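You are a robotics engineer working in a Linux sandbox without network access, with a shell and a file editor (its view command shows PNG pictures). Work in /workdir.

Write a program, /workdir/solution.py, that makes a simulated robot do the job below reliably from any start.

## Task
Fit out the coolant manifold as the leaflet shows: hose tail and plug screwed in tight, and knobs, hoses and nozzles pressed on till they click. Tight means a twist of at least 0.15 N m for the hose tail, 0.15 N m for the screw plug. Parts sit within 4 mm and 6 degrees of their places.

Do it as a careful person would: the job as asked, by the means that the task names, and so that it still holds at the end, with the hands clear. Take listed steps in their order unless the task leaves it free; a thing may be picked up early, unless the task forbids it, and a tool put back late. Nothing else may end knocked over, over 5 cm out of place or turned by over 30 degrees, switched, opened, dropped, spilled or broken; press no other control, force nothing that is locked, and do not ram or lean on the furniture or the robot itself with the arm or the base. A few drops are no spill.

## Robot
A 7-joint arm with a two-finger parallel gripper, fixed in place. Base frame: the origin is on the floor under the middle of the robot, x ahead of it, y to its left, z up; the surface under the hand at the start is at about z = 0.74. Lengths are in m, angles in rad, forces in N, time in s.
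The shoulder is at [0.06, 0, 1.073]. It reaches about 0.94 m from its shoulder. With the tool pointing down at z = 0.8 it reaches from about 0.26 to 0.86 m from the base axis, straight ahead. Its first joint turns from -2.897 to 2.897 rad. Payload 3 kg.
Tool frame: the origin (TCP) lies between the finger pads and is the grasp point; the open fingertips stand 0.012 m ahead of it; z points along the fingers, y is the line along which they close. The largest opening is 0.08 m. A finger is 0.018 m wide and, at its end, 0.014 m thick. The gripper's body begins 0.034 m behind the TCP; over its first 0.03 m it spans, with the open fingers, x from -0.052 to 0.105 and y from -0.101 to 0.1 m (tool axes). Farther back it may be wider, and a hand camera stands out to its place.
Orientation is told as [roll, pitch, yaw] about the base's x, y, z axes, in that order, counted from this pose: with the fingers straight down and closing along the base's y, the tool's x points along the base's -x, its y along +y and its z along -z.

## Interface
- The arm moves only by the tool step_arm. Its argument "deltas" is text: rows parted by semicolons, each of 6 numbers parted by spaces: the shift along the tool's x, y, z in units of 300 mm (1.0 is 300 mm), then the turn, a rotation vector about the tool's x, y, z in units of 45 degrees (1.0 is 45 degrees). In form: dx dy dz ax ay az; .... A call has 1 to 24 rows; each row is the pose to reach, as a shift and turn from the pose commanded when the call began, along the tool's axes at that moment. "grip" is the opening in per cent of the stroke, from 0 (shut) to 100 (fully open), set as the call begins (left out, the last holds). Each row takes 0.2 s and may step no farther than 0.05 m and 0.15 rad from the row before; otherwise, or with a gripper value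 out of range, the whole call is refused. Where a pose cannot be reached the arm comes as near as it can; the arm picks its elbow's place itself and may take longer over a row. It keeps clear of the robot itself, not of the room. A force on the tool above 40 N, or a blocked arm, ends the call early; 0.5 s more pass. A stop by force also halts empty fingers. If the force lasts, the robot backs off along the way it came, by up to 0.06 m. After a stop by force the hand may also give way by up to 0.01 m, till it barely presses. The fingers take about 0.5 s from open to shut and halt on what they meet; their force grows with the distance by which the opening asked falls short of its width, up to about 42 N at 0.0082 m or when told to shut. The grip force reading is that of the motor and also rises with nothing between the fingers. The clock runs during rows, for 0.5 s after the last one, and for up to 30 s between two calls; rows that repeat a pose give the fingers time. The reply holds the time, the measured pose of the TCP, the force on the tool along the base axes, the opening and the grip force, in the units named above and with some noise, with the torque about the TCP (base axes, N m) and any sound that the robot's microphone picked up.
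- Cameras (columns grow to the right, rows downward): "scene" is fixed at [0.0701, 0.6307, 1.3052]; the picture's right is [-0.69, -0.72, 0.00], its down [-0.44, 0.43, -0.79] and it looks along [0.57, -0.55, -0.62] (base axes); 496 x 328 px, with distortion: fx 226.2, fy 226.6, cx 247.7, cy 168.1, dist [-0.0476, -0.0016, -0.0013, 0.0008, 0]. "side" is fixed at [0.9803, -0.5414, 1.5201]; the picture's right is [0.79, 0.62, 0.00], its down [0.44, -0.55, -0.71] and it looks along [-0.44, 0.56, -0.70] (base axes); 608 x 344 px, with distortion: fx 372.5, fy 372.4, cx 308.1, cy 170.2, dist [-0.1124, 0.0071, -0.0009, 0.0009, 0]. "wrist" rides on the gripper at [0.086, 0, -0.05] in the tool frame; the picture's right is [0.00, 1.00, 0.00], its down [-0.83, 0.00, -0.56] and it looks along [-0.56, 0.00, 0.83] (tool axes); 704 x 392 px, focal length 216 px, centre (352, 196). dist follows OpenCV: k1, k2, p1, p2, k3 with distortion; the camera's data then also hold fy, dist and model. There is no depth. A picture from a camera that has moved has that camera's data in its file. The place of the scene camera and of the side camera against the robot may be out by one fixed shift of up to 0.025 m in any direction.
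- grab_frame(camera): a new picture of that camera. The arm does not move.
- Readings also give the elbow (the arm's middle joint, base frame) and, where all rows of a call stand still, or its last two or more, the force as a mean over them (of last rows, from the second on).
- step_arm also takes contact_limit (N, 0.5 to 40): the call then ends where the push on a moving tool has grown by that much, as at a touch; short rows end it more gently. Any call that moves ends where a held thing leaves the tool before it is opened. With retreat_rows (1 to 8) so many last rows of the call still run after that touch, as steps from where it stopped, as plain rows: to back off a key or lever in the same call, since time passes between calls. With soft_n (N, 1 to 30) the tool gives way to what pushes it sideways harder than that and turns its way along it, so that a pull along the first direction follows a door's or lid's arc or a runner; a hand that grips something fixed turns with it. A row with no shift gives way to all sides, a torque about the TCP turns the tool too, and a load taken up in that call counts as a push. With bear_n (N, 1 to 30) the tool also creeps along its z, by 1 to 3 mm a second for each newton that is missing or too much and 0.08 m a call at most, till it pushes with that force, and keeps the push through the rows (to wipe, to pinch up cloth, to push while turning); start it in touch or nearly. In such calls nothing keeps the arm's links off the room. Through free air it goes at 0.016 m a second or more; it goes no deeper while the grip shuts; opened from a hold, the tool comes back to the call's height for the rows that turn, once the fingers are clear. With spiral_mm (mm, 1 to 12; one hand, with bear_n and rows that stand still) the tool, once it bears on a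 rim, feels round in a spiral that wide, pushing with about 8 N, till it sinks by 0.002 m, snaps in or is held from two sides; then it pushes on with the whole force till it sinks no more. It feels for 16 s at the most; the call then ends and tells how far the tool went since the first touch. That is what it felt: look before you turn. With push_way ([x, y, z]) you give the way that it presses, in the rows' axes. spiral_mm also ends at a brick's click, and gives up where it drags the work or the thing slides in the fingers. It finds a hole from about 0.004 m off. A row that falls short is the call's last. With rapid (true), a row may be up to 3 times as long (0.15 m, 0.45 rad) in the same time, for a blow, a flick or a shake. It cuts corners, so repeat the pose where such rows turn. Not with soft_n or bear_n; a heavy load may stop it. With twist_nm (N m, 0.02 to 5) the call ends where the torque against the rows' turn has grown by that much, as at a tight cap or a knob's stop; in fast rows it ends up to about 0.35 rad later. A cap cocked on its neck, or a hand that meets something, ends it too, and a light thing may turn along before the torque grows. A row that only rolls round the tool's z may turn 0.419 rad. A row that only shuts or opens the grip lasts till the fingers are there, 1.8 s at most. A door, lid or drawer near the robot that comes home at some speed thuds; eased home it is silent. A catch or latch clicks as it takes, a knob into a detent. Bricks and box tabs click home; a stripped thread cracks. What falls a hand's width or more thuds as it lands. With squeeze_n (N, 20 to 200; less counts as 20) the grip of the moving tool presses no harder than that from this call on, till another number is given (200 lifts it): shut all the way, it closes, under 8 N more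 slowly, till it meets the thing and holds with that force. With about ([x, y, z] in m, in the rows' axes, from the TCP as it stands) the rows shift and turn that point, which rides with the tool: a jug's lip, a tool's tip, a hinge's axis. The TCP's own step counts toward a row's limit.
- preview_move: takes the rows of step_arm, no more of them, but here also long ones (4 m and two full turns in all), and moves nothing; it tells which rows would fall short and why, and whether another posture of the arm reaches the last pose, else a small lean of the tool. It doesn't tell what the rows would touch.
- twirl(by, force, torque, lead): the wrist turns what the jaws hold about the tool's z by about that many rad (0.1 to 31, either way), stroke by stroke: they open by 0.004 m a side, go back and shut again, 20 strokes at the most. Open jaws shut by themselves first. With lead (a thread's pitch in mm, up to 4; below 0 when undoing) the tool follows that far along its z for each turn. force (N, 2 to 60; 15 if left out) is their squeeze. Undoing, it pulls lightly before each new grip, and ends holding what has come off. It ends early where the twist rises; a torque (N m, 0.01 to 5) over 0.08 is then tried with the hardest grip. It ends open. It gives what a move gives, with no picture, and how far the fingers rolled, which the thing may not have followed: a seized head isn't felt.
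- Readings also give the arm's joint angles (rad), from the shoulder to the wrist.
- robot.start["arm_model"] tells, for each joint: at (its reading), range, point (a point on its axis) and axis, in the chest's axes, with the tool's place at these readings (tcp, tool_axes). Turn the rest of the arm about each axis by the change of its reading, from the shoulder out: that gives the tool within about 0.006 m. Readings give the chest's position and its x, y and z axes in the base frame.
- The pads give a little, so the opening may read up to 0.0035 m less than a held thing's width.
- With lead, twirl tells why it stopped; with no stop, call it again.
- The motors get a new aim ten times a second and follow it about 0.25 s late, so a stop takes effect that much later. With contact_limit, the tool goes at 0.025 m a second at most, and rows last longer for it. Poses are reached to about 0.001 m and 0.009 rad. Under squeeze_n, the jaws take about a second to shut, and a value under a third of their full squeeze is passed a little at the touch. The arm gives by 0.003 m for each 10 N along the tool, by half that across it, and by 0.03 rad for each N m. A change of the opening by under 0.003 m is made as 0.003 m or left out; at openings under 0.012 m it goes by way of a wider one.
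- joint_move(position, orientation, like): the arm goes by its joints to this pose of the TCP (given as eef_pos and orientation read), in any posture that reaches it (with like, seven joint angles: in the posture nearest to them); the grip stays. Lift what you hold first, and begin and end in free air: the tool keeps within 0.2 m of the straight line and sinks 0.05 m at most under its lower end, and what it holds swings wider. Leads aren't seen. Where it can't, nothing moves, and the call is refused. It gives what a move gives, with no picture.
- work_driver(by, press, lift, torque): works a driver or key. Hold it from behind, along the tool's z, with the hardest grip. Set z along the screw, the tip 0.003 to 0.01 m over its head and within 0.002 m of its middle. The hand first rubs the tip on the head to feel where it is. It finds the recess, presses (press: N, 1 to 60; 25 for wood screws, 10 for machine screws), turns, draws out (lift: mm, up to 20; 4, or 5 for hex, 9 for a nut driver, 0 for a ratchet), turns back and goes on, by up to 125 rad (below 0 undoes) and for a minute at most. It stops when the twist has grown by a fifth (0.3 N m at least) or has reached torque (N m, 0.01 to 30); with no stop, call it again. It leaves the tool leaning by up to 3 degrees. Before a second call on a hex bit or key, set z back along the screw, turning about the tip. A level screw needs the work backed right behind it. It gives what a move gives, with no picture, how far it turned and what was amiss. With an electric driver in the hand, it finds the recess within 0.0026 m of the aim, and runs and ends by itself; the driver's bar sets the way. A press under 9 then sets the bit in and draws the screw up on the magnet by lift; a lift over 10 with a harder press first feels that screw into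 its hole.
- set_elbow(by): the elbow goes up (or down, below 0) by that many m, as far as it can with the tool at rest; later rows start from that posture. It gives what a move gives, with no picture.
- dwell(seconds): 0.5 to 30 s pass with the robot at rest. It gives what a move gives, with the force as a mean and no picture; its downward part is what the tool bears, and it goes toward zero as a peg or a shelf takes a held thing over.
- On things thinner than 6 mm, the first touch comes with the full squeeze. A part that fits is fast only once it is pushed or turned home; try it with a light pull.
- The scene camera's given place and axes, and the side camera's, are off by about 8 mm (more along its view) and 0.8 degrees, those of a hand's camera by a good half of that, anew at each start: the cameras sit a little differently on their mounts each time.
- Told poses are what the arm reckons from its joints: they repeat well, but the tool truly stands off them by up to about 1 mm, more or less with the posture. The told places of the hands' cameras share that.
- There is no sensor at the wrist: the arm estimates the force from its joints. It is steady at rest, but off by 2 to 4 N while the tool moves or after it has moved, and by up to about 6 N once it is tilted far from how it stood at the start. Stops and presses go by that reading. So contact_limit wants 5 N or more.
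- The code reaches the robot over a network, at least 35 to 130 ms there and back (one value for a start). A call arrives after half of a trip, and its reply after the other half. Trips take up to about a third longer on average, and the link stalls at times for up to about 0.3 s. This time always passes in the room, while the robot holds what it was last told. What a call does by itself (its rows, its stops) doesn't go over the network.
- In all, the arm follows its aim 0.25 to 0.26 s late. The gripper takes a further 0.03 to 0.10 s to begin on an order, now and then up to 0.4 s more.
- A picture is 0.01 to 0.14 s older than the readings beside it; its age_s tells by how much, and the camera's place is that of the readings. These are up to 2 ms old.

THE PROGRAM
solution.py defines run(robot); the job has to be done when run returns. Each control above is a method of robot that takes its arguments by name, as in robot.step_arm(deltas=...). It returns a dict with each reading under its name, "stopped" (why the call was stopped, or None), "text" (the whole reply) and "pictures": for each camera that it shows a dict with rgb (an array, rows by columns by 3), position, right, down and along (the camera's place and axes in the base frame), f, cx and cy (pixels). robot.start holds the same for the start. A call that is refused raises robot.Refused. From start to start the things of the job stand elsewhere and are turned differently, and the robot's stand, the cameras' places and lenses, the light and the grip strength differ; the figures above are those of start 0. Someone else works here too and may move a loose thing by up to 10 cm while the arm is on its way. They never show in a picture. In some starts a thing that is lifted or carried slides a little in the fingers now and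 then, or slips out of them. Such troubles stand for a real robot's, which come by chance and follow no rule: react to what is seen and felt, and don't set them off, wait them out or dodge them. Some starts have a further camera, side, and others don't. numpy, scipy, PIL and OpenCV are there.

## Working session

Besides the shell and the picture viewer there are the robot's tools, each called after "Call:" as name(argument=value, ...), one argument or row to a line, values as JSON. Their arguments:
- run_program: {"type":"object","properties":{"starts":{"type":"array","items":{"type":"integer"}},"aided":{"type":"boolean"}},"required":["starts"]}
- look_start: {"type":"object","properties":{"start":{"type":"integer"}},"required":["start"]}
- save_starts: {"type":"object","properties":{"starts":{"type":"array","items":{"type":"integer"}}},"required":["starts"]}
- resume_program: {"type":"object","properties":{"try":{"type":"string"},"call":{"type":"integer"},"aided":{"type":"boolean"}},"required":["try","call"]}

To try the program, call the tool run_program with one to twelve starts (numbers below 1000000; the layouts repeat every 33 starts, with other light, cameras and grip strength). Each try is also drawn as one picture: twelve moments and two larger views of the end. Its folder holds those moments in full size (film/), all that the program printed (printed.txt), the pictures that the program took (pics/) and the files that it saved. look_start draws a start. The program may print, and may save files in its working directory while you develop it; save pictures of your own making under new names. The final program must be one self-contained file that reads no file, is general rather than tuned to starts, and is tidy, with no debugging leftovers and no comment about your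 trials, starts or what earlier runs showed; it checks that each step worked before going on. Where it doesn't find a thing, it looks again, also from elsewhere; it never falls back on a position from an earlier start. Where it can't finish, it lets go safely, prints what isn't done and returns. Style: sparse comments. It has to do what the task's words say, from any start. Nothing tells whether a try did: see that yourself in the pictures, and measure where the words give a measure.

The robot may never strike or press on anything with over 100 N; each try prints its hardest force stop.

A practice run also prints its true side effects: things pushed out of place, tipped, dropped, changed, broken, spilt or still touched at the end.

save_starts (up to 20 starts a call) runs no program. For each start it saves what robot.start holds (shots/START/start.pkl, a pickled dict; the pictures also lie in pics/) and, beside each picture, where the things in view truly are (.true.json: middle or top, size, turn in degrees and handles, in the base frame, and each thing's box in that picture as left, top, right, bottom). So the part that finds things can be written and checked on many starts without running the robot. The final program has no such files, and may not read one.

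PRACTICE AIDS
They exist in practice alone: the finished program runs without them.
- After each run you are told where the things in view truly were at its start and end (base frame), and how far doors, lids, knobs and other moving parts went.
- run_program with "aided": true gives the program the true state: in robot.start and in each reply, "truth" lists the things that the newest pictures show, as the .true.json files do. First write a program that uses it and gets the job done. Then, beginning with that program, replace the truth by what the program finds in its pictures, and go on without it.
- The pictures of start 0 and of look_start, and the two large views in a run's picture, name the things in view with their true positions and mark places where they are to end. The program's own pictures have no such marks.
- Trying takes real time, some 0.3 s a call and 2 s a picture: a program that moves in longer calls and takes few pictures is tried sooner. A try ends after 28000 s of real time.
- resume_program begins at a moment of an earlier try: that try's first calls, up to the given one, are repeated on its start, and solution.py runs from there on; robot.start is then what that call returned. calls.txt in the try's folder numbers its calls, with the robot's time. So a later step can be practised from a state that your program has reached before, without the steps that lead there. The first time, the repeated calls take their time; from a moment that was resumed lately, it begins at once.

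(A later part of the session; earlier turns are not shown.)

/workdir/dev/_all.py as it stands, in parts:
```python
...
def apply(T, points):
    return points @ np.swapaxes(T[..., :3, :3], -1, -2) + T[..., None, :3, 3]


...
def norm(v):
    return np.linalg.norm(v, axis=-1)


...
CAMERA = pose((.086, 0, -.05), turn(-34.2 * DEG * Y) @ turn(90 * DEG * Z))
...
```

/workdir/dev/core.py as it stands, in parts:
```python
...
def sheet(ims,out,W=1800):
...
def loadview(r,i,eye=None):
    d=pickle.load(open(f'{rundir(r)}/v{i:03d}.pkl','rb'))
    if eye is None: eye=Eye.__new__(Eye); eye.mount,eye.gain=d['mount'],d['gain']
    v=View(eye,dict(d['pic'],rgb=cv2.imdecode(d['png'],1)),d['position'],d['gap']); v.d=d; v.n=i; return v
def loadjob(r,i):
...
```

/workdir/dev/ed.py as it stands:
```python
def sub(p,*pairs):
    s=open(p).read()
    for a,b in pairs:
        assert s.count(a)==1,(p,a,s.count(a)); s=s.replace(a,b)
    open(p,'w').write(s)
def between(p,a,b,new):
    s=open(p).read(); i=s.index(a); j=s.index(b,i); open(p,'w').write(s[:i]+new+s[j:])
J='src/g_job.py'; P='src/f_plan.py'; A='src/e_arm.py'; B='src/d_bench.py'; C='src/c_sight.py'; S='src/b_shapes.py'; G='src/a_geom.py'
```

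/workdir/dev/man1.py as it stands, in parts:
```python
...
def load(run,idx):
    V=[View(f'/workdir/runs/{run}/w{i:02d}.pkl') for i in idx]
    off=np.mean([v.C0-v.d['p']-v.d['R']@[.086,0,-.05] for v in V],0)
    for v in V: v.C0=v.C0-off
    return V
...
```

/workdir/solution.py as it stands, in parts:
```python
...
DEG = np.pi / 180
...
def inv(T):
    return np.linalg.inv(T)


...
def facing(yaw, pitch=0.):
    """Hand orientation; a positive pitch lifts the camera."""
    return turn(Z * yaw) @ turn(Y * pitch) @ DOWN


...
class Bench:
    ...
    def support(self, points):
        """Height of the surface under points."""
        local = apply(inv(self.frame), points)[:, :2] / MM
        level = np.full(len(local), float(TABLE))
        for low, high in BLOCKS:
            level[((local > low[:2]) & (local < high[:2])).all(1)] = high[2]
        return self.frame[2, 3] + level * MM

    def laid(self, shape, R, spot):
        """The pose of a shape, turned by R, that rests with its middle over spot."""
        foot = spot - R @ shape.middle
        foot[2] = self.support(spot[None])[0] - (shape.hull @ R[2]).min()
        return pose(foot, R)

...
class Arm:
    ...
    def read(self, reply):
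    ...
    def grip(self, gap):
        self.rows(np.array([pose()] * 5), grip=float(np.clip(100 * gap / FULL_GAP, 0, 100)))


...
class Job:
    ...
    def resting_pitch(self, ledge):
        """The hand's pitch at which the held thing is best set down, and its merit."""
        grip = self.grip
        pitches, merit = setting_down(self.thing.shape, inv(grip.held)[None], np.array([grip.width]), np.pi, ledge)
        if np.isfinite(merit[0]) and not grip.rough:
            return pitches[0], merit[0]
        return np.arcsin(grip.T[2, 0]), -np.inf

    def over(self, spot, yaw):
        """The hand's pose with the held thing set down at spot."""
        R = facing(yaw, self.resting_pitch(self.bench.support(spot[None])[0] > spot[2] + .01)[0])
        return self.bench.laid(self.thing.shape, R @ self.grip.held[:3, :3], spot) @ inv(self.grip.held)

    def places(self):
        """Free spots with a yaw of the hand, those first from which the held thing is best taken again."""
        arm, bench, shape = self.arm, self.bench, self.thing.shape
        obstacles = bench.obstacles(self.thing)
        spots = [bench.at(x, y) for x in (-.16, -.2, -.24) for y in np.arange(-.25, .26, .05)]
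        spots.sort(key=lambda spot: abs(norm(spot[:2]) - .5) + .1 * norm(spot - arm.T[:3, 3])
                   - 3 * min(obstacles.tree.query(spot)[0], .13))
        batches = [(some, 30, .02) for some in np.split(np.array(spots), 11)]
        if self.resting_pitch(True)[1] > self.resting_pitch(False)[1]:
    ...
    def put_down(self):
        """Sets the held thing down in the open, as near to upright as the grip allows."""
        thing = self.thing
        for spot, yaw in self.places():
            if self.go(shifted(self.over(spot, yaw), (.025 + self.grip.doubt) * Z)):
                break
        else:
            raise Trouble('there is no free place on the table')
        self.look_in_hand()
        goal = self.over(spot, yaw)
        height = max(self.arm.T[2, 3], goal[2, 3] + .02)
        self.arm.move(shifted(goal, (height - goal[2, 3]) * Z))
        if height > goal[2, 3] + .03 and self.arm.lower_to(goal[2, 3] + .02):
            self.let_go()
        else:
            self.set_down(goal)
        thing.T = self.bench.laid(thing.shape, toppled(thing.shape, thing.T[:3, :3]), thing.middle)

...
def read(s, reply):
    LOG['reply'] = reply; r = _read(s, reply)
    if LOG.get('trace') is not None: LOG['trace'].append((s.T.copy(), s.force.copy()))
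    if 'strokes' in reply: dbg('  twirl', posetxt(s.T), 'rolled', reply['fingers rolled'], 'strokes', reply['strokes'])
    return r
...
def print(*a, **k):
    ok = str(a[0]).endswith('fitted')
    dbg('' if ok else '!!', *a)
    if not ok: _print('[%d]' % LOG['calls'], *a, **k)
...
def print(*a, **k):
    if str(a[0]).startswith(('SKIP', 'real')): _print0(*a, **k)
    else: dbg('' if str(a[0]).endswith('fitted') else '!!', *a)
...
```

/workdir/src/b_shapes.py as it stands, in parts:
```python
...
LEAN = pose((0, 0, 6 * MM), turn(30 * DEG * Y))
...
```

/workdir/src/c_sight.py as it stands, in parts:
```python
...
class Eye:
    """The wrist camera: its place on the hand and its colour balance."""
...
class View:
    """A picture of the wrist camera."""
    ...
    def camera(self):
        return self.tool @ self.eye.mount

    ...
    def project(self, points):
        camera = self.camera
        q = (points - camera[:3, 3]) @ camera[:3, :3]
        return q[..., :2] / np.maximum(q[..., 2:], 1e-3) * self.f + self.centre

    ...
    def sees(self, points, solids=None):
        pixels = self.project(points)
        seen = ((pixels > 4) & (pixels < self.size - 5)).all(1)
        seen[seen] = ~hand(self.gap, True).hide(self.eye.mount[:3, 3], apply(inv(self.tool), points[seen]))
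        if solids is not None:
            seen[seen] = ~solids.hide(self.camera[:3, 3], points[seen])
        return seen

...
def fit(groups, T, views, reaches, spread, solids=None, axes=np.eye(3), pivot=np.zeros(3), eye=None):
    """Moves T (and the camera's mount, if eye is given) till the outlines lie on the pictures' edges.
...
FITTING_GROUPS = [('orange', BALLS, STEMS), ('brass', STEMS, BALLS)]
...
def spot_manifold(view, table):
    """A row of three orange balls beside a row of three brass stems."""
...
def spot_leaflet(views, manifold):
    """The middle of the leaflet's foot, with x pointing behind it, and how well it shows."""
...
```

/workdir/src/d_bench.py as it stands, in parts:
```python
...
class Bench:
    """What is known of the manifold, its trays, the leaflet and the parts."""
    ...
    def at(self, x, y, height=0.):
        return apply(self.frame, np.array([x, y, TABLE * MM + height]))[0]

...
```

Call:
run_program(
  starts=[171,242],
  aided=true,
)

```text
start 171: the program ran to its end; ended at 4904 s after 2315 calls; force stops 0; side effects: none; picture: runs/023_start171/film.png
truly, at the start (base frame, m): hose tail middle [0.464, 0.463, 0.751], turned 27.0 degrees; screw plug middle [0.621, 0.339, 0.749], turned 111.0 degrees; tap knob middle [0.753, 0.371, 0.773], turned -30.0 degrees; tap knob middle [0.718, 0.322, 0.773], turned -44.0 degrees; tap knob middle [0.783, 0.31, 0.773], turned -45.0 degrees; short hose middle [0.403, 0.736, 0.8], turned -45.0 degrees; medium hose middle [0.311, 0.828, 0.82], turned -45.0 degrees; long hose middle [0.357, 0.782, 0.84], turned -45.0 degrees; round nozzle middle [0.35, 0.683, 0.787], turned -45.0 degrees; flat nozzle middle [0.304, 0.729, 0.789], turned -45.0 degrees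; bent nozzle middle [0.263, 0.77, 0.786], turned -45.0 degrees
truly, at the end (base frame, m): hose tail middle [0.457, 0.615, 0.789], turned 15.0 degrees; screw plug middle [0.615, 0.457, 0.775], turned 4.0 degrees; tap knob middle [0.521, 0.521, 0.789], turned 45.0 degrees; tap knob middle [0.482, 0.56, 0.789], turned -3.0 degrees; tap knob middle [0.56, 0.482, 0.789], turned -84.0 degrees; short hose middle [0.511, 0.589, 0.816], turned -93.0 degrees; medium hose middle [0.55, 0.55, 0.836], turned 1.0 degrees; long hose middle [0.589, 0.511, 0.856], turned 53.0 degrees; round nozzle middle [0.511, 0.589, 0.863], turned -140.0 degrees; flat nozzle middle [0.55, 0.55, 0.905], turned 135.0 degrees; bent nozzle middle [0.594, 0.506, 0.942], turned -44.0 degrees
[2315] real 3790 s, 2315 calls, 442 views, left 0

start 242: the program ran to its end; ended at 4101 s after 2026 calls; force stops 0; side effects: none; picture: runs/023_start242/film.png
truly, at the start (base frame, m): hose tail middle [0.531, 0.37, 0.751], turned 4.0 degrees; screw plug middle [0.762, 0.4, 0.749], turned 76.0 degrees; tap knob middle [0.679, 0.324, 0.773], turned -42.0 degrees; tap knob middle [0.75, 0.287, 0.773], turned -39.0 degrees; tap knob middle [0.739, 0.223, 0.773], turned -45.0 degrees; short hose middle [0.368, 0.7, 0.8], turned -45.0 degrees; medium hose middle [0.276, 0.792, 0.82], turned -45.0 degrees; long hose middle [0.322, 0.746, 0.84], turned -45.0 degrees; round nozzle middle [0.325, 0.672, 0.787], turned -53.0 degrees; flat nozzle middle [0.269, 0.693, 0.789], turned -45.0 degrees; bent nozzle middle [0.228, 0.734, 0.786], turned -45.0 degrees
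truly, at the end (base frame, m): hose tail middle [0.422, 0.58, 0.789], turned -164.0 degrees; screw plug middle [0.58, 0.421, 0.775], turned -1.0 degrees; tap knob middle [0.447, 0.525, 0.789], turned 63.0 degrees; tap knob middle [0.525, 0.447, 0.789], turned -8.0 degrees; tap knob middle [0.486, 0.486, 0.789], turned -105.0 degrees; short hose middle [0.476, 0.554, 0.816], turned -116.0 degrees; medium hose middle [0.515, 0.515, 0.836], turned 4.0 degrees; long hose middle [0.554, 0.476, 0.856], turned 0.0 degrees; round nozzle middle [0.476, 0.554, 0.863], turned 22.0 degrees; flat nozzle middle [0.515, 0.515, 0.905], turned 135.0 degrees; bent nozzle middle [0.559, 0.471, 0.942], turned -42.0 degrees
[2026] real 2950 s, 2026 calls, 395 views, left 0
```

```bash
cd /workdir; for r in runs/023*; do echo == $r; grep -c DROP $r/log.txt; grep -E "!!|DRAG|REARR|raised" $r/log.txt | grep -v "forced drop" | cut -c1-150; done
```

```text
== runs/023_start171
13
[259] !! something has been moved
[1172] DRAG long hose at [0.4896 0.6645 0.7521] tilt 90.5 head -34 | err [-0.4  0.5  0.1] tilt 90 yaw -125.0 [0.4992 0.6595 0.7798] yaw 69 pitch -5 ro
[1217] DRAG long hose at [0.5027 0.6477 0.7519] tilt 90.2 head -34 | err [-0.3  0.7 -0.1] tilt 90 yaw 57.0 [0.5087 0.6439 0.7816] yaw 69 pitch -5 roll
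[1261] DRAG long hose at [0.5115 0.6541 0.7519] tilt 90.1 head -34 | err [0.5 0.1 0.9] tilt 90 yaw 57.0 [0.5175 0.6503 0.7816] yaw 69 pitch -5 roll -2
[1310] DRAG long hose at [0.5283 0.661  0.7519] tilt 90.5 head -34 | err [ 0.3  0.  -0.1] tilt 90 yaw -125.0 [0.5318 0.6652 0.7783] yaw -130 pitch 15 
[1357] DRAG long hose at [0.5256 0.661  0.7513] tilt 90.6 head -35 | err [-0.4  0.  -0.7] tilt 90 yaw -125.0 [0.5247 0.6603 0.7757] yaw 40 pitch -5 ro
[1395] DRAG long hose at [0.5477 0.6519 0.7511] tilt 90.5 head -35 | err [-0.3  0.9 -0.9] tilt 90 yaw -125.0 [0.5469 0.6512 0.7755] yaw 40 pitch -5 ro
[1439] DRAG long hose at [0.5377 0.6797 0.7521] tilt 90.2 head -35 | err [-0.3 -0.3  0.1] tilt 90 yaw 35.0 [0.5494 0.6803 0.7817] yaw -112 pitch 15 ro
[1989] !! the arm fell short
[1996] !! the arm fell short
[2315] !! real 3790 s, 2315 calls, 442 views, left 0
== runs/023_start242
11
[94] !! the arm was stopped: stopped in row 11: the held thing left the tool; the commanded pose is now the measured one
[171] !! the arm was stopped: stopped in row 6: the held thing left the tool; the commanded pose is now the measured one
[352] !! the arm was stopped: stopped in row 5: the held thing left the tool; the commanded pose is now the measured one
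[1698] !! the arm was stopped: stopped in row 15: the held thing left the tool; the commanded pose is now the measured one
[1742] !! the arm was stopped: stopped in row 12: the held thing left the tool; the commanded pose is now the measured one
[1810] !! something has been moved
[2026] !! real 2950 s, 2026 calls, 395 views, left 0
```

```bash
cd /workdir; grep -n "fell short" -B6 -A5 runs/023_start171/log.txt | cut -c1-190; grep -E "bent" -A0 runs/023_start242/log.txt | tail -4 | cut -c1-190; tail -12 runs/023_start242/log.txt | cut -c1-170
```

```text
371-[1961]   truth flat nozzle [-266.  356.  -23.] tilt 102
372-[1966] locate flat nozzle at [0.0965 0.5988 0.7496] tilt 103.0 head 174 | err [ 0.5 -0.2  0.6] tilt 102 yaw -96.0 v [388, 389]
373-[1966] pick [0.1055 0.5978 0.7588] yaw 174 pitch 48 roll -0 w 23.6 open 36.6 foot [ 7.4 -0.  13.7] axis [-55.   0.] merit 117 
374-[1983]   inhand v391 [ 83 108] foot [ 7.3 -0.1 13.2] axis [-55.   0.] gap 22.9  err [ 0.3 -0.3  0.5] tilt 102 yaw -95.0
375-[1983] put_down pitch 47.5 62 | ledge -45.0 88
376-[1988]   inhand v392 [ 85 108] foot [ 6.6 -0.1 13.1] axis [-55.  -0.] gap 22.9  err [ 0.  -0.3  0.7] tilt 9 yaw 150.0
377:[1989] !! the arm fell short
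378-[1989] RECOVER [0.7651 0.2228 0.805 ] yaw 62 pitch 24 roll -0 gap 22.9 stale False
379-[1993]   inhand v393 [ 92 108] foot [ 6.8 -0.  13.5] axis [-55.   0.] gap 22.9  err [ 0.3 -0.4  0.4] tilt 78 yaw 152.0
380-[1993] put_down pitch 47.5 63 | ledge -45.0 88
381-[1995]   inhand v394 [ 85 108] foot [ 6.3 -0.1 13.4] axis [-55.   0.] gap 22.9  err [ 0.5 -0.1  0.8] tilt 9 yaw 150.0
382:[1996] !! the arm fell short
383-[1996] RECOVER [0.7649 0.2225 0.805 ] yaw 62 pitch 24 roll -0 gap 22.9 stale False
384-[2000]   inhand v395 [ 91 107] foot [ 6.5 -0.  13.7] axis [-55.   0.] gap 22.9  err [ 0.6 -0.4  0. ] tilt 78 yaw 152.0
385-[2000] put_down pitch 47.5 63 | ledge 47.5 43
386-[2002]   inhand v396 [ 79 109] foot [ 6.7 -0.1 13.7] axis [-55.   0.] gap 22.9  err [-0.1 -0.2 -0. ] tilt 102 yaw 100.0
387-[2013]   feel 4.5 n=10 -0.0,-0.2,0.6:-1,1,-1 0.1,-0.1,-2.1:-1,0,-1 -0.0,-0.2,-4.3:-1,1,-0
[1967] locate bent nozzle at [0.1987 0.7303 0.7853] tilt 0.0 head 0 | err [-0.3  0.3 -0.7] tilt 0 yaw -90.0 v [385, 386]
--
[2019] sits True 0.99 off [ 0.2 -0.3  0.4] bent nozzle at [0.5589 0.4712 0.9415] tilt 0.7 head 48 | err [-0.1  0.2 -0.5] tilt 0 yaw -42.0
[2019]  bent nozzle fitted
[1962]   released bent nozzle at [0.2016 0.7309 0.7849] tilt 0.0 head -2 | err [  6.6  -3.1 -27.1] tilt 4 yaw -92.0 cpu 1
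[1967] locate bent nozzle at [0.1987 0.7303 0.7853] tilt 0.0 head 0 | err [-0.3  0.3 -0.7] tilt 0 yaw -90.0 v [385, 386]
[1967] pick [0.1987 0.7374 0.7788] yaw 45 pitch 12 roll -0 w 23.6 open 36.6 foot [-3.1 -0.  14.7] axis [12.  0.] merit 20 
[1983]   inhand v388 [184 235] foot [-2.2  0.  13. ] axis [12.   0.3] gap 22.8  err [-0.5  0.2 -0.2] tilt 0 yaw -92.0
[1986]   inhand v389 [181 225] foot [-2.3  0.  14.7] axis [12.   0.1] gap 22.8  err [-0.6 -0.5  0.1] tilt 1 yaw -41.0
[2003]   feel 9 n=11 -0.1,-0.9,6.5:-0,-1,7 0.0,-0.6,6.2:-2,-3,9 0.0,-0.8,6.0:-0,-2,10
[2008]    ~ step_arm t 4063.8 snap None
[2008]   feel 35 n=5 0.5,-0.8,6.8:-0,-1,16 0.3,-0.6,6.5:-1,-4,20 0.1,-0.6,2.5:1,-1,15
[2019] sits True 0.99 off [ 0.2 -0.3  0.4] bent nozzle at [0.5589 0.4712 0.9415] tilt 0.7 head 48 | err [-0.1  0.2 -0.5] tilt 0 yaw -42.0
[2019]  bent nozzle fitted
[2025] review []
[2026] !! real 2950 s, 2026 calls, 395 views, left 0
```

```bash
cd /workdir; cat > /tmp/e5.py <<'EOF'
exec(open('dev/ed.py').read())
between(J,'    def over(self, spot, yaw):','    def places(self):','''    def over(self, spot, yaw, pitch=None):
        """The hand's pose with the held thing set down at spot."""
        if pitch is None:
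            pitch = self.resting_pitch(self.bench.support(spot[None])[0] > spot[2] + .01)[0]
        R = facing(yaw, pitch) @ self.grip.held[:3, :3]
        return self.bench.laid(self.thing.shape, R, spot) @ inv(self.grip.held)

''')
sub(J,("""        goal = self.over(spot, yaw)
        height = max""","""        goal = self.over(spot, yaw)
        if goal[:3, 2] @ self.arm.T[:3, 2] < np.cos(15 * DEG):
            goal = self.over(spot, yaw, np.arcsin(self.arm.T[2, 0]))
        height = max"""))
EOF
python3 /tmp/e5.py; python3 - <<'EOF'
import sys; sys.path.insert(0,'/workdir/dev')
from core import *
for y,p in ((.3,.5),(2,-.7)): print(np.arcsin(facing(y,p)[2,0]))
EOF
python3 dev/build.py ../src/z_run.py; cp solution.py /tmp/final_a.py; sed -n '/^    def put_down/,/^    # ---- fitting/p' solution.py; tail -62 solution.py
```

```text
0.49999999999999994
-0.7
1978 lines
    def put_down(self):
        """Sets the held thing down in the open, as near to upright as the grip allows."""
        thing = self.thing
        for spot, yaw in self.places():
            if self.go(shifted(self.over(spot, yaw), (.025 + self.grip.doubt) * Z)):
                break
        else:
            raise Trouble('there is no free place on the table')
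        self.look_in_hand()
        goal = self.over(spot, yaw)
        if goal[:3, 2] @ self.arm.T[:3, 2] < np.cos(15 * DEG):
            goal = self.over(spot, yaw, np.arcsin(self.arm.T[2, 0]))
        height = max(self.arm.T[2, 3], goal[2, 3] + .02)
        self.arm.move(shifted(goal, (height - goal[2, 3]) * Z))
        if height > goal[2, 3] + .03 and self.arm.lower_to(goal[2, 3] + .02):
            self.let_go()
        else:
            self.set_down(goal)
        thing.T = self.bench.laid(thing.shape, toppled(thing.shape, thing.T[:3, :3]), thing.middle)

    # ---- fitting
        """Looks the finished manifold over; a part that is gone is to be fitted again."""
        bench = self.bench
        views = self.views_from(self.viewpoints(bench.at(0, 0, .08), .2, 3))
        for step in STEPS:
            for thing in [thing for thing in bench.things if thing.shape is step.shape and self.is_at(thing, step)]:
                verdicts = [bench.shows_gone(thing, view) for view in views]
                if verdicts.count(True) > max(verdicts.count(False), 1):
                    thing.seated, self.stale = False, True
                    self.todo.append(step)

    def recover(self):
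        """Gets the hand empty and clear after trouble."""
        arm = self.arm
        self.stale |= bool(arm.stopped)
        for _ in range(3):
            if arm.T[2, 3] < self.home[2, 3]:
                arm.nudge(.012 * Z)
        self.untangle()
        if self.holding():
            self.look_in_hand()
            self.put_down()
        elif self.grip:
            self.grip, self.stale = None, True
            self.bench.things.remove(self.thing)

    def work(self):
        self.prepare()
        trouble, idle = False, 0
        while self.todo and idle < 24:
            left = len(self.todo)
            try:
                if trouble:
                    self.recover()
                    trouble = False
                if self.stale:
                    self.survey()
                    self.stale = False
                self.attempt()
                if not self.todo:
                    self.review()
            except (Trouble, ValueError, self.robot.Refused) as error:
                print(error)
                trouble = True
            idle = 0 if len(self.todo) < left else idle + 1

    def withdraw(self):
        """Sets down whatever is still held and takes the hand away from the work."""
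        if self.grip:
            self.recover()
        if self.bench:
            self.travel(self.home)


def run(robot):
    job = Job(robot)
    for phase in (job.work, job.withdraw):
        try:
            phase()
        except Exception as error:
            print(f'Stopped: {error}')
    missing = [step.shape.name for step in job.todo]
    print('Not fitted: ' + ', '.join(missing) if missing else 'The manifold is fitted out.')
```

Call:
run_program(
  starts=[20,21,22,23],
)

```text
start 20: the program ran to its end; ended at 1388 s after 697 calls; force stops 0; side effects: none; picture: runs/024_start20/film.png
truly, at the start (base frame, m): hose tail middle [0.746, -0.166, 0.751], turned 13.0 degrees; screw plug middle [0.79, -0.16, 0.749], turned 22.0 degrees; tap knob middle [0.693, -0.371, 0.773], turned -65.0 degrees; tap knob middle [0.626, -0.415, 0.773], turned -86.0 degrees; tap knob middle [0.631, -0.465, 0.773], turned -90.0 degrees; short hose middle [0.705, 0.135, 0.8], turned -90.0 degrees; medium hose middle [0.705, 0.265, 0.82], turned -90.0 degrees; long hose middle [0.705, 0.2, 0.84], turned -90.0 degrees; round nozzle middle [0.653, 0.144, 0.787], turned -97.0 degrees; flat nozzle middle [0.631, 0.2, 0.789], turned -90.0 degrees; bent nozzle middle [0.631, 0.258, 0.786], turned -90.0 degrees
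truly, at the end (base frame, m): hose tail middle [0.658, 0.012, 0.789], turned 56.0 degrees; screw plug middle [0.658, -0.212, 0.775], turned 74.0 degrees; tap knob middle [0.637, -0.045, 0.789], turned -64.0 degrees; tap knob middle [0.637, -0.155, 0.789], turned -86.0 degrees; tap knob middle [0.637, -0.1, 0.789], turned 60.0 degrees; short hose middle [0.678, -0.045, 0.816], turned -180.0 degrees; medium hose middle [0.678, -0.1, 0.836], turned -148.0 degrees; long hose middle [0.678, -0.155, 0.856], turned -90.0 degrees; round nozzle middle [0.678, -0.045, 0.863], turned -21.0 degrees; flat nozzle middle [0.678, -0.1, 0.905], turned -89.0 degrees; bent nozzle middle [0.678, -0.162, 0.943], turned -90.0 degrees
hose tail fitted
plug fitted
knob fitted
knob fitted
knob fitted
short hose fitted
medium hose fitted
long hose fitted
round nozzle fitted
flat nozzle fitted
bent nozzle fitted
The manifold is fitted out.

start 21: the program ran to its end; ended at 1508 s after 777 calls; force stops 0; side effects: none; picture: runs/024_start21/film.png
truly, at the start (base frame, m): hose tail middle [0.69, 0.195, 0.751], turned 39.0 degrees; screw plug middle [0.694, 0.476, 0.749], turned -162.0 degrees; tap knob middle [0.752, 0.292, 0.773], turned -19.0 degrees; tap knob middle [0.729, 0.234, 0.773], turned -45.0 degrees; tap knob middle [0.812, 0.241, 0.773], turned -47.0 degrees; short hose middle [0.403, 0.665, 0.8], turned -45.0 degrees; medium hose middle [0.311, 0.757, 0.82], turned -45.0 degrees; long hose middle [0.357, 0.711, 0.84], turned -45.0 degrees; round nozzle middle [0.362, 0.643, 0.787], turned -56.0 degrees; flat nozzle middle [0.304, 0.658, 0.789], turned -45.0 degrees; bent nozzle middle [0.263, 0.699, 0.786], turned -45.0 degrees
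truly, at the end (base frame, m): hose tail middle [0.457, 0.544, 0.789], turned -106.0 degrees; screw plug middle [0.615, 0.386, 0.775], turned -23.0 degrees; tap knob middle [0.521, 0.45, 0.789], turned 56.0 degrees; tap knob middle [0.482, 0.489, 0.789], turned 0.0 degrees; tap knob middle [0.56, 0.412, 0.789], turned 27.0 degrees; short hose middle [0.511, 0.518, 0.816], turned -135.0 degrees; medium hose middle [0.55, 0.479, 0.836], turned -102.0 degrees; long hose middle [0.589, 0.441, 0.856], turned 0.0 degrees; round nozzle middle [0.511, 0.518, 0.863], turned 19.0 degrees; flat nozzle middle [0.551, 0.479, 0.905], turned -45.0 degrees; bent nozzle middle [0.594, 0.436, 0.942], turned -45.0 degrees
hose tail fitted
the plug has slid in the fingers
plug fitted
knob fitted
knob fitted
knob fitted
short hose fitted
medium hose fitted
long hose fitted
round nozzle fitted
flat nozzle fitted
bent nozzle fitted
The manifold is fitted out.

start 22: the program ran to its end; ended at 1496 s after 730 calls; force stops 0; side effects: none; picture: runs/024_start22/film.png
truly, at the start (base frame, m): hose tail middle [0.76, -0.312, 0.751], turned -20.0 degrees; screw plug middle [0.55, -0.259, 0.749], turned -36.0 degrees; tap knob middle [0.655, -0.252, 0.773], turned -85.0 degrees; tap knob middle [0.631, -0.3, 0.773], turned -90.0 degrees; tap knob middle [0.704, -0.331, 0.773], turned -102.0 degrees; short hose middle [0.705, 0.235, 0.8], turned -90.0 degrees; medium hose middle [0.705, 0.365, 0.82], turned -90.0 degrees; long hose middle [0.705, 0.3, 0.84], turned -90.0 degrees; round nozzle middle [0.631, 0.235, 0.787], turned -90.0 degrees; flat nozzle middle [0.631, 0.3, 0.789], turned -90.0 degrees; bent nozzle middle [0.631, 0.358, 0.786], turned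 -90.0 degrees
truly, at the end (base frame, m): hose tail middle [0.658, 0.112, 0.789], turned 60.0 degrees; screw plug middle [0.658, -0.112, 0.775], turned 14.0 degrees; tap knob middle [0.637, 0.055, 0.789], turned -100.0 degrees; tap knob middle [0.637, 0.0, 0.789], turned -105.0 degrees; tap knob middle [0.637, -0.055, 0.789], turned -117.0 degrees; short hose middle [0.678, 0.055, 0.816], turned -180.0 degrees; medium hose middle [0.678, 0.0, 0.836], turned -147.0 degrees; long hose middle [0.678, -0.055, 0.856], turned -90.0 degrees; round nozzle middle [0.678, 0.055, 0.863], turned 46.0 degrees; flat nozzle middle [0.678, 0.0, 0.905], turned -90.0 degrees; bent nozzle middle [0.678, -0.062, 0.942], turned -90.0 degrees
hose tail fitted
plug fitted
knob fitted
knob fitted
knob fitted
short hose fitted
medium hose fitted
long hose fitted
round nozzle fitted
flat nozzle fitted
bent nozzle fitted
The manifold is fitted out.

start 23: the program ran to its end; ended at 1536 s after 795 calls; force stops 0; side effects: none; picture: runs/024_start23/film.png
truly, at the start (base frame, m): hose tail middle [0.771, -0.031, 0.751], turned 122.0 degrees; screw plug middle [0.786, -0.409, 0.749], turned -99.0 degrees; tap knob middle [0.649, -0.288, 0.773], turned -87.0 degrees; tap knob middle [0.646, -0.362, 0.773], turned -123.0 degrees; tap knob middle [0.702, -0.373, 0.773], turned -67.0 degrees; short hose middle [0.705, 0.185, 0.8], turned -90.0 degrees; medium hose middle [0.705, 0.315, 0.82], turned -90.0 degrees; long hose middle [0.705, 0.25, 0.84], turned -90.0 degrees; round nozzle middle [0.647, 0.195, 0.787], turned -92.0 degrees; flat nozzle middle [0.631, 0.25, 0.789], turned -90.0 degrees; bent nozzle middle [0.631, 0.308, 0.786], turned -90.0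 degrees
truly, at the end (base frame, m): hose tail middle [0.658, 0.062, 0.789], turned -180.0 degrees; screw plug middle [0.658, -0.162, 0.775], turned -51.0 degrees; tap knob middle [0.637, 0.005, 0.789], turned -42.0 degrees; tap knob middle [0.637, -0.05, 0.789], turned -64.0 degrees; tap knob middle [0.637, -0.105, 0.789], turned -36.0 degrees; short hose middle [0.678, 0.005, 0.816], turned 180.0 degrees; medium hose middle [0.678, -0.05, 0.836], turned -148.0 degrees; long hose middle [0.678, -0.105, 0.856], turned -90.0 degrees; round nozzle middle [0.678, 0.005, 0.863], turned -54.0 degrees; flat nozzle middle [0.678, -0.05, 0.906], turned -91.0 degrees; bent nozzle middle [0.678, -0.112, 0.942], turned -89.0 degrees
hose tail fitted
plug fitted
knob fitted
knob fitted
knob fitted
short hose fitted
medium hose fitted
long hose fitted
round nozzle fitted
flat nozzle fitted
bent nozzle fitted
The manifold is fitted out.
```

```bash
cd /workdir; cmp solution.py /tmp/final_a.py && echo same; ls runs/024_start20 runs/024_start20/film; ls runs/024_start20/pics | head -5; ls runs/024_start20/pics | tail -4; ls runs/024_start20/pics | wc -l; ls pics | head -50
```

```text
same
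runs/024_start20:
calls.txt
film
film.png
pics
printed.txt
solution.py

runs/024_start20/film:
00_0s.png
01_46s.png
02_87s.png
03_139s.png
04_194s.png
05_264s.png
06_427s.png
07_574s.png
08_789s.png
09_1084s.png
10_1203s.png
11_1388s.png
000_scene.json
000_scene.png
000_side.json
000_side.png
000_wrist.json
746_wrist.json
746_wrist.png
748_wrist.json
748_wrist.png
218
fr.png
ih.png
l14.png
```

View /workdir/runs/024_start21/film.png

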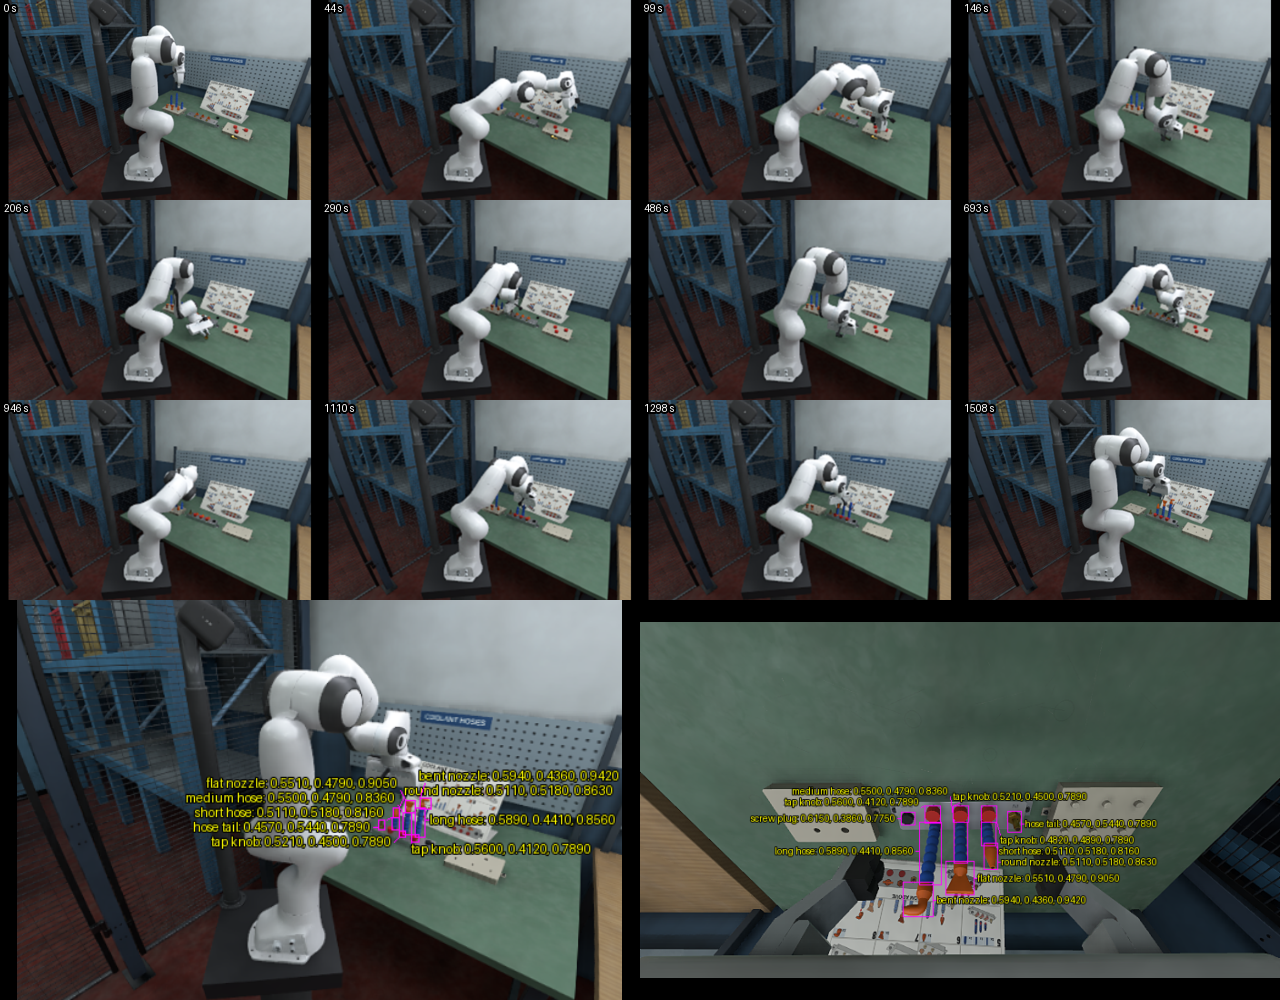

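```bash
cd /workdir; cat runs/024_start20/pics/748_wrist.json | cut -c1-500; echo; cat > dev/leaf.py <<'EOF'
import sys; sys.path.insert(0,'/workdir/dev')
from core import *
from PIL import Image
out=[]
for r in sorted(glob.glob('/workdir/runs/'+sys.argv[1]))[int(sys.argv[2]) if len(sys.argv)>2 else 0:]:
    fs=sorted(glob.glob(r+'/pics/*_wrist.png'),key=lambda f:int(f.split('/')[-1].split('_')[0])); views=[]; eye=None
    for f in fs:
        d=json.load(open(f[:-3]+'json')); d['rgb']=np.array(Image.open(f).convert('RGB'))
        if eye is None: eye=Eye({'pictures':{'wrist':d}})
        R=np.c_[d['right'],d['down'],d['along']]@CAMERA[:3,:3].T
        views.append(View(eye,d,np.array(d['position'])-R@CAMERA[:3,3],.08))
    F=next(T for T in (spot_manifold(v,.74) for v in views) if T is not None)
    F=fit(FITTING_GROUPS,F,[v for v in views[:22] if norm(v.camera[:3,3]-F[:3,3])<.42],(12,8,6,4,3,2),[.01,.01,.01,1e-5,1e-5,.03],eye=eye)
    b=Bench(F); rim=np.array([b.at(.16,y) for y in np.linspace(-.25,.25,11)])
    L,s=spot_leaflet(sorted(views[:20],key=lambda v:-v.sees(rim).sum())[:6],F)
    y,z=np.meshgrid(np.linspace(.21,-.21,630),np.linspace(.297,0,445)); P=apply(L@LEAN,np.c_[0*y.ravel(),y.ravel(),z.ravel()])
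    best=np.zeros(len(P)); im=np.zeros((len(P),3))
    n=(L@LEAN)[:3,0]
    for v in views[:26]:
        ray=P-v.camera[:3,3]; w=v.sees(P)*(ray@n)/norm(ray)**3*(v.project(P)[:,1]<300)
        px=v.project(P).astype(np.float32).reshape(445,630,2); c=cv2.remap(v.image,px,None,cv2.INTER_CUBIC).reshape(-1,3)
        k=w>1.3*best; im[k]=c[k]; best[k]=w[k]
    im=np.clip(im.reshape(445,630,3)*1.2,0,255).astype(np.uint8)[...,::-1].copy(); cv2.putText(im,r.split('_')[-1],(4,14),0,.5,(0,0,255)); out.append(im)
sheet(out,'/workdir/pics/leaf.png',W=1300)
EOF
OMP_NUM_THREADS=1 python3 dev/leaf.py '024*'
```

```text
{"position": [0.6252, 0.0767, 1.014], "right": [0.9849, 0.1734, -0.0049], "down": [0.0953, -0.5174, 0.8504], "along": [0.145, -0.838, -0.5261], "f": 216.0, "cx": 352.0, "cy": 196.0, "age_s": 0.108}
```

View /workdir/pics/leaf.png

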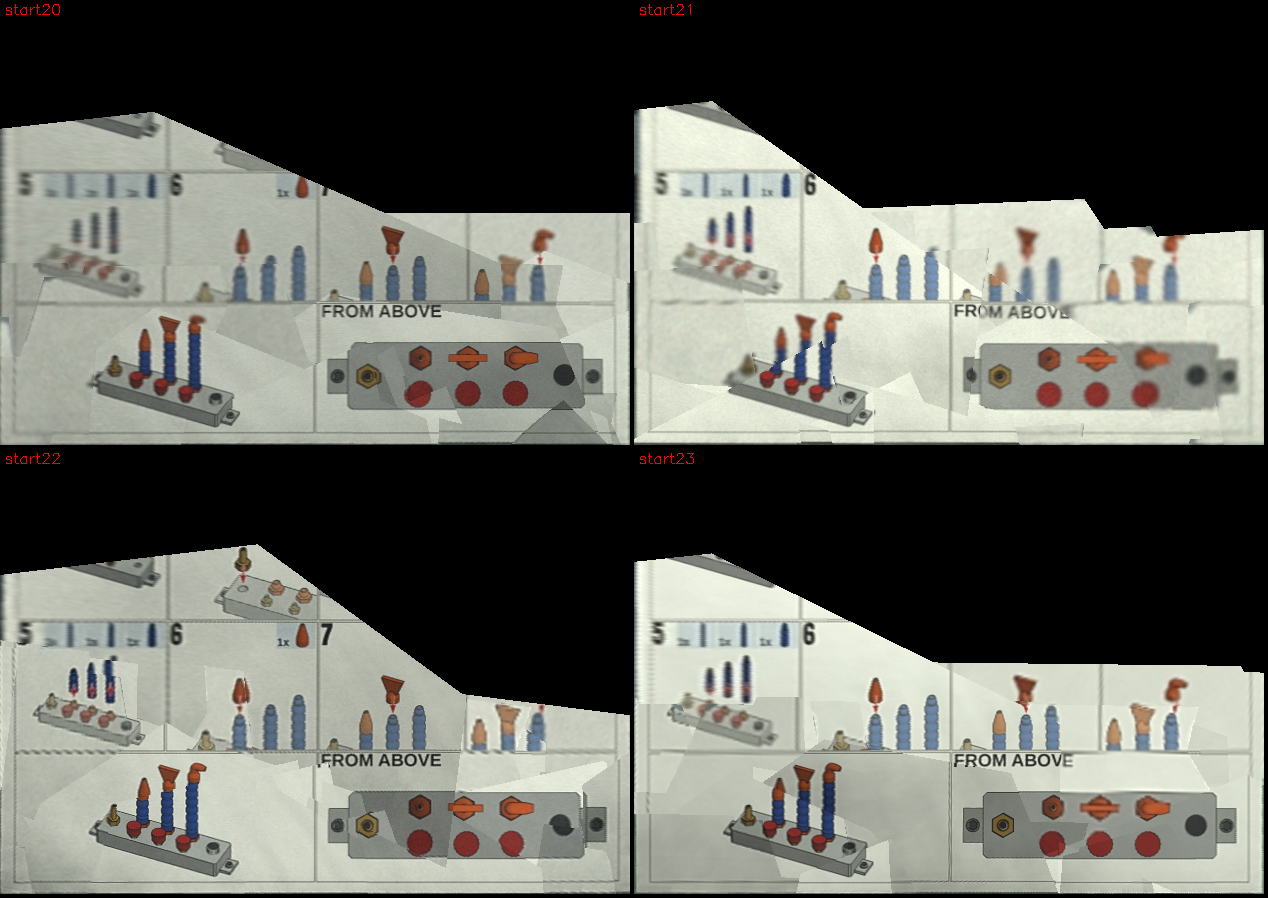

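Call:
run_program(
  starts=[24,25,26,27],
)

```text
start 24: the program ran to its end; ended at 1548 s after 773 calls; force stops 0; side effects: none; picture: runs/025_start24/film.png
truly, at the start (base frame, m): hose tail middle [0.565, -0.469, 0.751], turned -27.0 degrees; screw plug middle [0.725, -0.149, 0.749], turned -84.0 degrees; tap knob middle [0.631, -0.335, 0.773], turned -90.0 degrees; tap knob middle [0.69, -0.351, 0.773], turned -63.0 degrees; tap knob middle [0.632, -0.438, 0.773], turned -67.0 degrees; short hose middle [0.705, 0.135, 0.8], turned -90.0 degrees; medium hose middle [0.705, 0.265, 0.82], turned -90.0 degrees; long hose middle [0.705, 0.2, 0.84], turned -90.0 degrees; round nozzle middle [0.654, 0.141, 0.787], turned -89.0 degrees; flat nozzle middle [0.631, 0.2, 0.789], turned -90.0 degrees; bent nozzle middle [0.631, 0.258, 0.786], turned -90.0 degrees
truly, at the end (base frame, m): hose tail middle [0.658, 0.012, 0.789], turned -60.0 degrees; screw plug middle [0.658, -0.212, 0.775], turned -4.0 degrees; tap knob middle [0.637, -0.045, 0.789], turned -30.0 degrees; tap knob middle [0.637, -0.1, 0.789], turned 13.0 degrees; tap knob middle [0.637, -0.155, 0.789], turned 8.0 degrees; short hose middle [0.678, -0.045, 0.816], turned 180.0 degrees; medium hose middle [0.678, -0.1, 0.836], turned -147.0 degrees; long hose middle [0.678, -0.155, 0.856], turned -90.0 degrees; round nozzle middle [0.678, -0.045, 0.863], turned -13.0 degrees; flat nozzle middle [0.678, -0.1, 0.905], turned -90.0 degrees; bent nozzle middle [0.678, -0.162, 0.942], turned -90.0 degrees
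the arm was stopped: stopped in row 3: the held thing left the tool; the commanded pose is now the measured one
hose tail fitted
plug fitted
knob fitted
knob fitted
knob fitted
short hose fitted
medium hose fitted
long hose fitted
round nozzle fitted
flat nozzle fitted
bent nozzle fitted
The manifold is fitted out.

start 25: the program ran to its end; ended at 1845 s after 939 calls; force stops 1, the hardest at 40 N; side effects: none; picture: runs/025_start25/film.png
truly, at the start (base frame, m): hose tail middle [0.712, 0.144, 0.751], turned 155.0 degrees; screw plug middle [0.815, 0.357, 0.749], turned 95.0 degrees; tap knob middle [0.751, 0.292, 0.773], turned -25.0 degrees; tap knob middle [0.729, 0.234, 0.773], turned -45.0 degrees; tap knob middle [0.79, 0.203, 0.773], turned -43.0 degrees; short hose middle [0.403, 0.665, 0.8], turned -45.0 degrees; medium hose middle [0.311, 0.757, 0.82], turned -45.0 degrees; long hose middle [0.357, 0.711, 0.84], turned -45.0 degrees; round nozzle middle [0.35, 0.612, 0.787], turned -45.0 degrees; flat nozzle middle [0.304, 0.658, 0.789], turned -45.0 degrees; bent nozzle middle [0.263, 0.699, 0.786], turned -45.0 degrees
truly, at the end (base frame, m): hose tail middle [0.457, 0.544, 0.789], turned -76.0 degrees; screw plug middle [0.615, 0.386, 0.775], turned 111.0 degrees; tap knob middle [0.521, 0.45, 0.789], turned 65.0 degrees; tap knob middle [0.482, 0.489, 0.789], turned -5.0 degrees; tap knob middle [0.56, 0.412, 0.789], turned 3.0 degrees; short hose middle [0.511, 0.518, 0.816], turned -135.0 degrees; medium hose middle [0.55, 0.479, 0.836], turned -102.0 degrees; long hose middle [0.589, 0.441, 0.856], turned -32.0 degrees; round nozzle middle [0.511, 0.518, 0.863], turned -14.0 degrees; flat nozzle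 middle [0.55, 0.479, 0.905], turned -45.0 degrees; bent nozzle middle [0.594, 0.436, 0.942], turned -46.0 degrees
the arm was stopped: stopped in row 15: the held thing left the tool; the commanded pose is now the measured one
the hose tail has slid in the fingers
hose tail fitted
plug fitted
knob fitted
knob fitted
knob fitted
short hose fitted
medium hose fitted
the long hose stayed behind
long hose fitted
the round nozzle stayed behind
round nozzle fitted
flat nozzle fitted
bent nozzle fitted
The manifold is fitted out.

start 26: the program ran to its end; ended at 1387 s after 707 calls; force stops 0; side effects: none; picture: runs/025_start26/film.png
truly, at the start (base frame, m): hose tail middle [0.793, -0.351, 0.751], turned 109.0 degrees; screw plug middle [0.749, -0.056, 0.749], turned 171.0 degrees; tap knob middle [0.632, -0.251, 0.773], turned -97.0 degrees; tap knob middle [0.631, -0.3, 0.773], turned -90.0 degrees; tap knob middle [0.631, -0.365, 0.773], turned -90.0 degrees; short hose middle [0.705, 0.235, 0.8], turned -90.0 degrees; medium hose middle [0.705, 0.365, 0.82], turned -90.0 degrees; long hose middle [0.705, 0.3, 0.84], turned -90.0 degrees; round nozzle middle [0.65, 0.24, 0.787], turned -84.0 degrees; flat nozzle middle [0.631, 0.3, 0.789], turned -90.0 degrees; bent nozzle middle [0.631, 0.358, 0.786], turned -90.0 degrees
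truly, at the end (base frame, m): hose tail middle [0.658, 0.112, 0.789], turned 0.0 degrees; screw plug middle [0.658, -0.112, 0.775], turned -113.0 degrees; tap knob middle [0.637, 0.055, 0.789], turned -36.0 degrees; tap knob middle [0.637, -0.055, 0.789], turned -45.0 degrees; tap knob middle [0.637, 0.0, 0.789], turned 60.0 degrees; short hose middle [0.678, 0.055, 0.816], turned 179.0 degrees; medium hose middle [0.678, 0.0, 0.836], turned -148.0 degrees; long hose middle [0.678, -0.055, 0.856], turned -90.0 degrees; round nozzle middle [0.678, 0.055, 0.863], turned -9.0 degrees; flat nozzle middle [0.678, 0.0, 0.905], turned -90.0 degrees; bent nozzle middle [0.678, -0.062, 0.942], turned -91.0 degrees
hose tail fitted
plug fitted
knob fitted
knob fitted
knob fitted
short hose fitted
medium hose fitted
long hose fitted
round nozzle fitted
flat nozzle fitted
bent nozzle fitted
The manifold is fitted out.

start 27: the program ran to its end; ended at 1663 s after 829 calls; force stops 0; side effects: none; picture: runs/025_start27/film.png
truly, at the start (base frame, m): hose tail middle [0.637, 0.518, 0.751], turned -147.0 degrees; screw plug middle [0.617, 0.208, 0.749], turned 14.0 degrees; tap knob middle [0.666, 0.32, 0.773], turned -35.0 degrees; tap knob middle [0.754, 0.283, 0.773], turned -72.0 degrees; tap knob middle [0.727, 0.235, 0.773], turned -49.0 degrees; short hose middle [0.368, 0.7, 0.8], turned -45.0 degrees; medium hose middle [0.276, 0.792, 0.82], turned -45.0 degrees; long hose middle [0.322, 0.746, 0.84], turned -45.0 degrees; round nozzle middle [0.327, 0.666, 0.787], turned -51.0 degrees; flat nozzle middle [0.269, 0.693, 0.789], turned -45.0 degrees; bent nozzle middle [0.228, 0.734, 0.786], turned -45.0 degrees
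truly, at the end (base frame, m): hose tail middle [0.422, 0.58, 0.789], turned 88.0 degrees; screw plug middle [0.58, 0.421, 0.775], turned 145.0 degrees; tap knob middle [0.447, 0.525, 0.789], turned 11.0 degrees; tap knob middle [0.486, 0.486, 0.789], turned 2.0 degrees; tap knob middle [0.525, 0.447, 0.789], turned 25.0 degrees; short hose middle [0.476, 0.554, 0.816], turned -135.0 degrees; medium hose middle [0.515, 0.515, 0.836], turned -102.0 degrees; long hose middle [0.554, 0.476, 0.856], turned 0.0 degrees; round nozzle middle [0.476, 0.554, 0.863], turned 26.0 degrees; flat nozzle middle [0.515, 0.515, 0.905], turned -45.0 degrees; bent nozzle middle [0.559, 0.471, 0.942], turned -47.0 degrees
hose tail fitted
the arm was stopped: stopped in row 6: the held thing left the tool; the commanded pose is now the measured one
plug fitted
knob fitted
knob fitted
knob fitted
short hose fitted
medium hose fitted
long hose fitted
round nozzle fitted
the arm was stopped: stopped in row 7: the held thing left the tool; the commanded pose is now the measured one
flat nozzle fitted
bent nozzle fitted
The manifold is fitted out.
```

```bash
cd /workdir; cmp solution.py /tmp/final_a.py && echo same; head -3 runs/025_start25/calls.txt; awk '{print $4,$5,$6}' runs/025_start25/calls.txt | sort | uniq -c; OMP_NUM_THREADS=1 python3 dev/leaf.py '025*'
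```

```text
same
1 0.1 s grab_frame
2 1.5 s step_arm
3 5.7 s step_arm
    144 grab_frame  
      2 set_elbow  
    785 step_arm  
      8 twirl  
```

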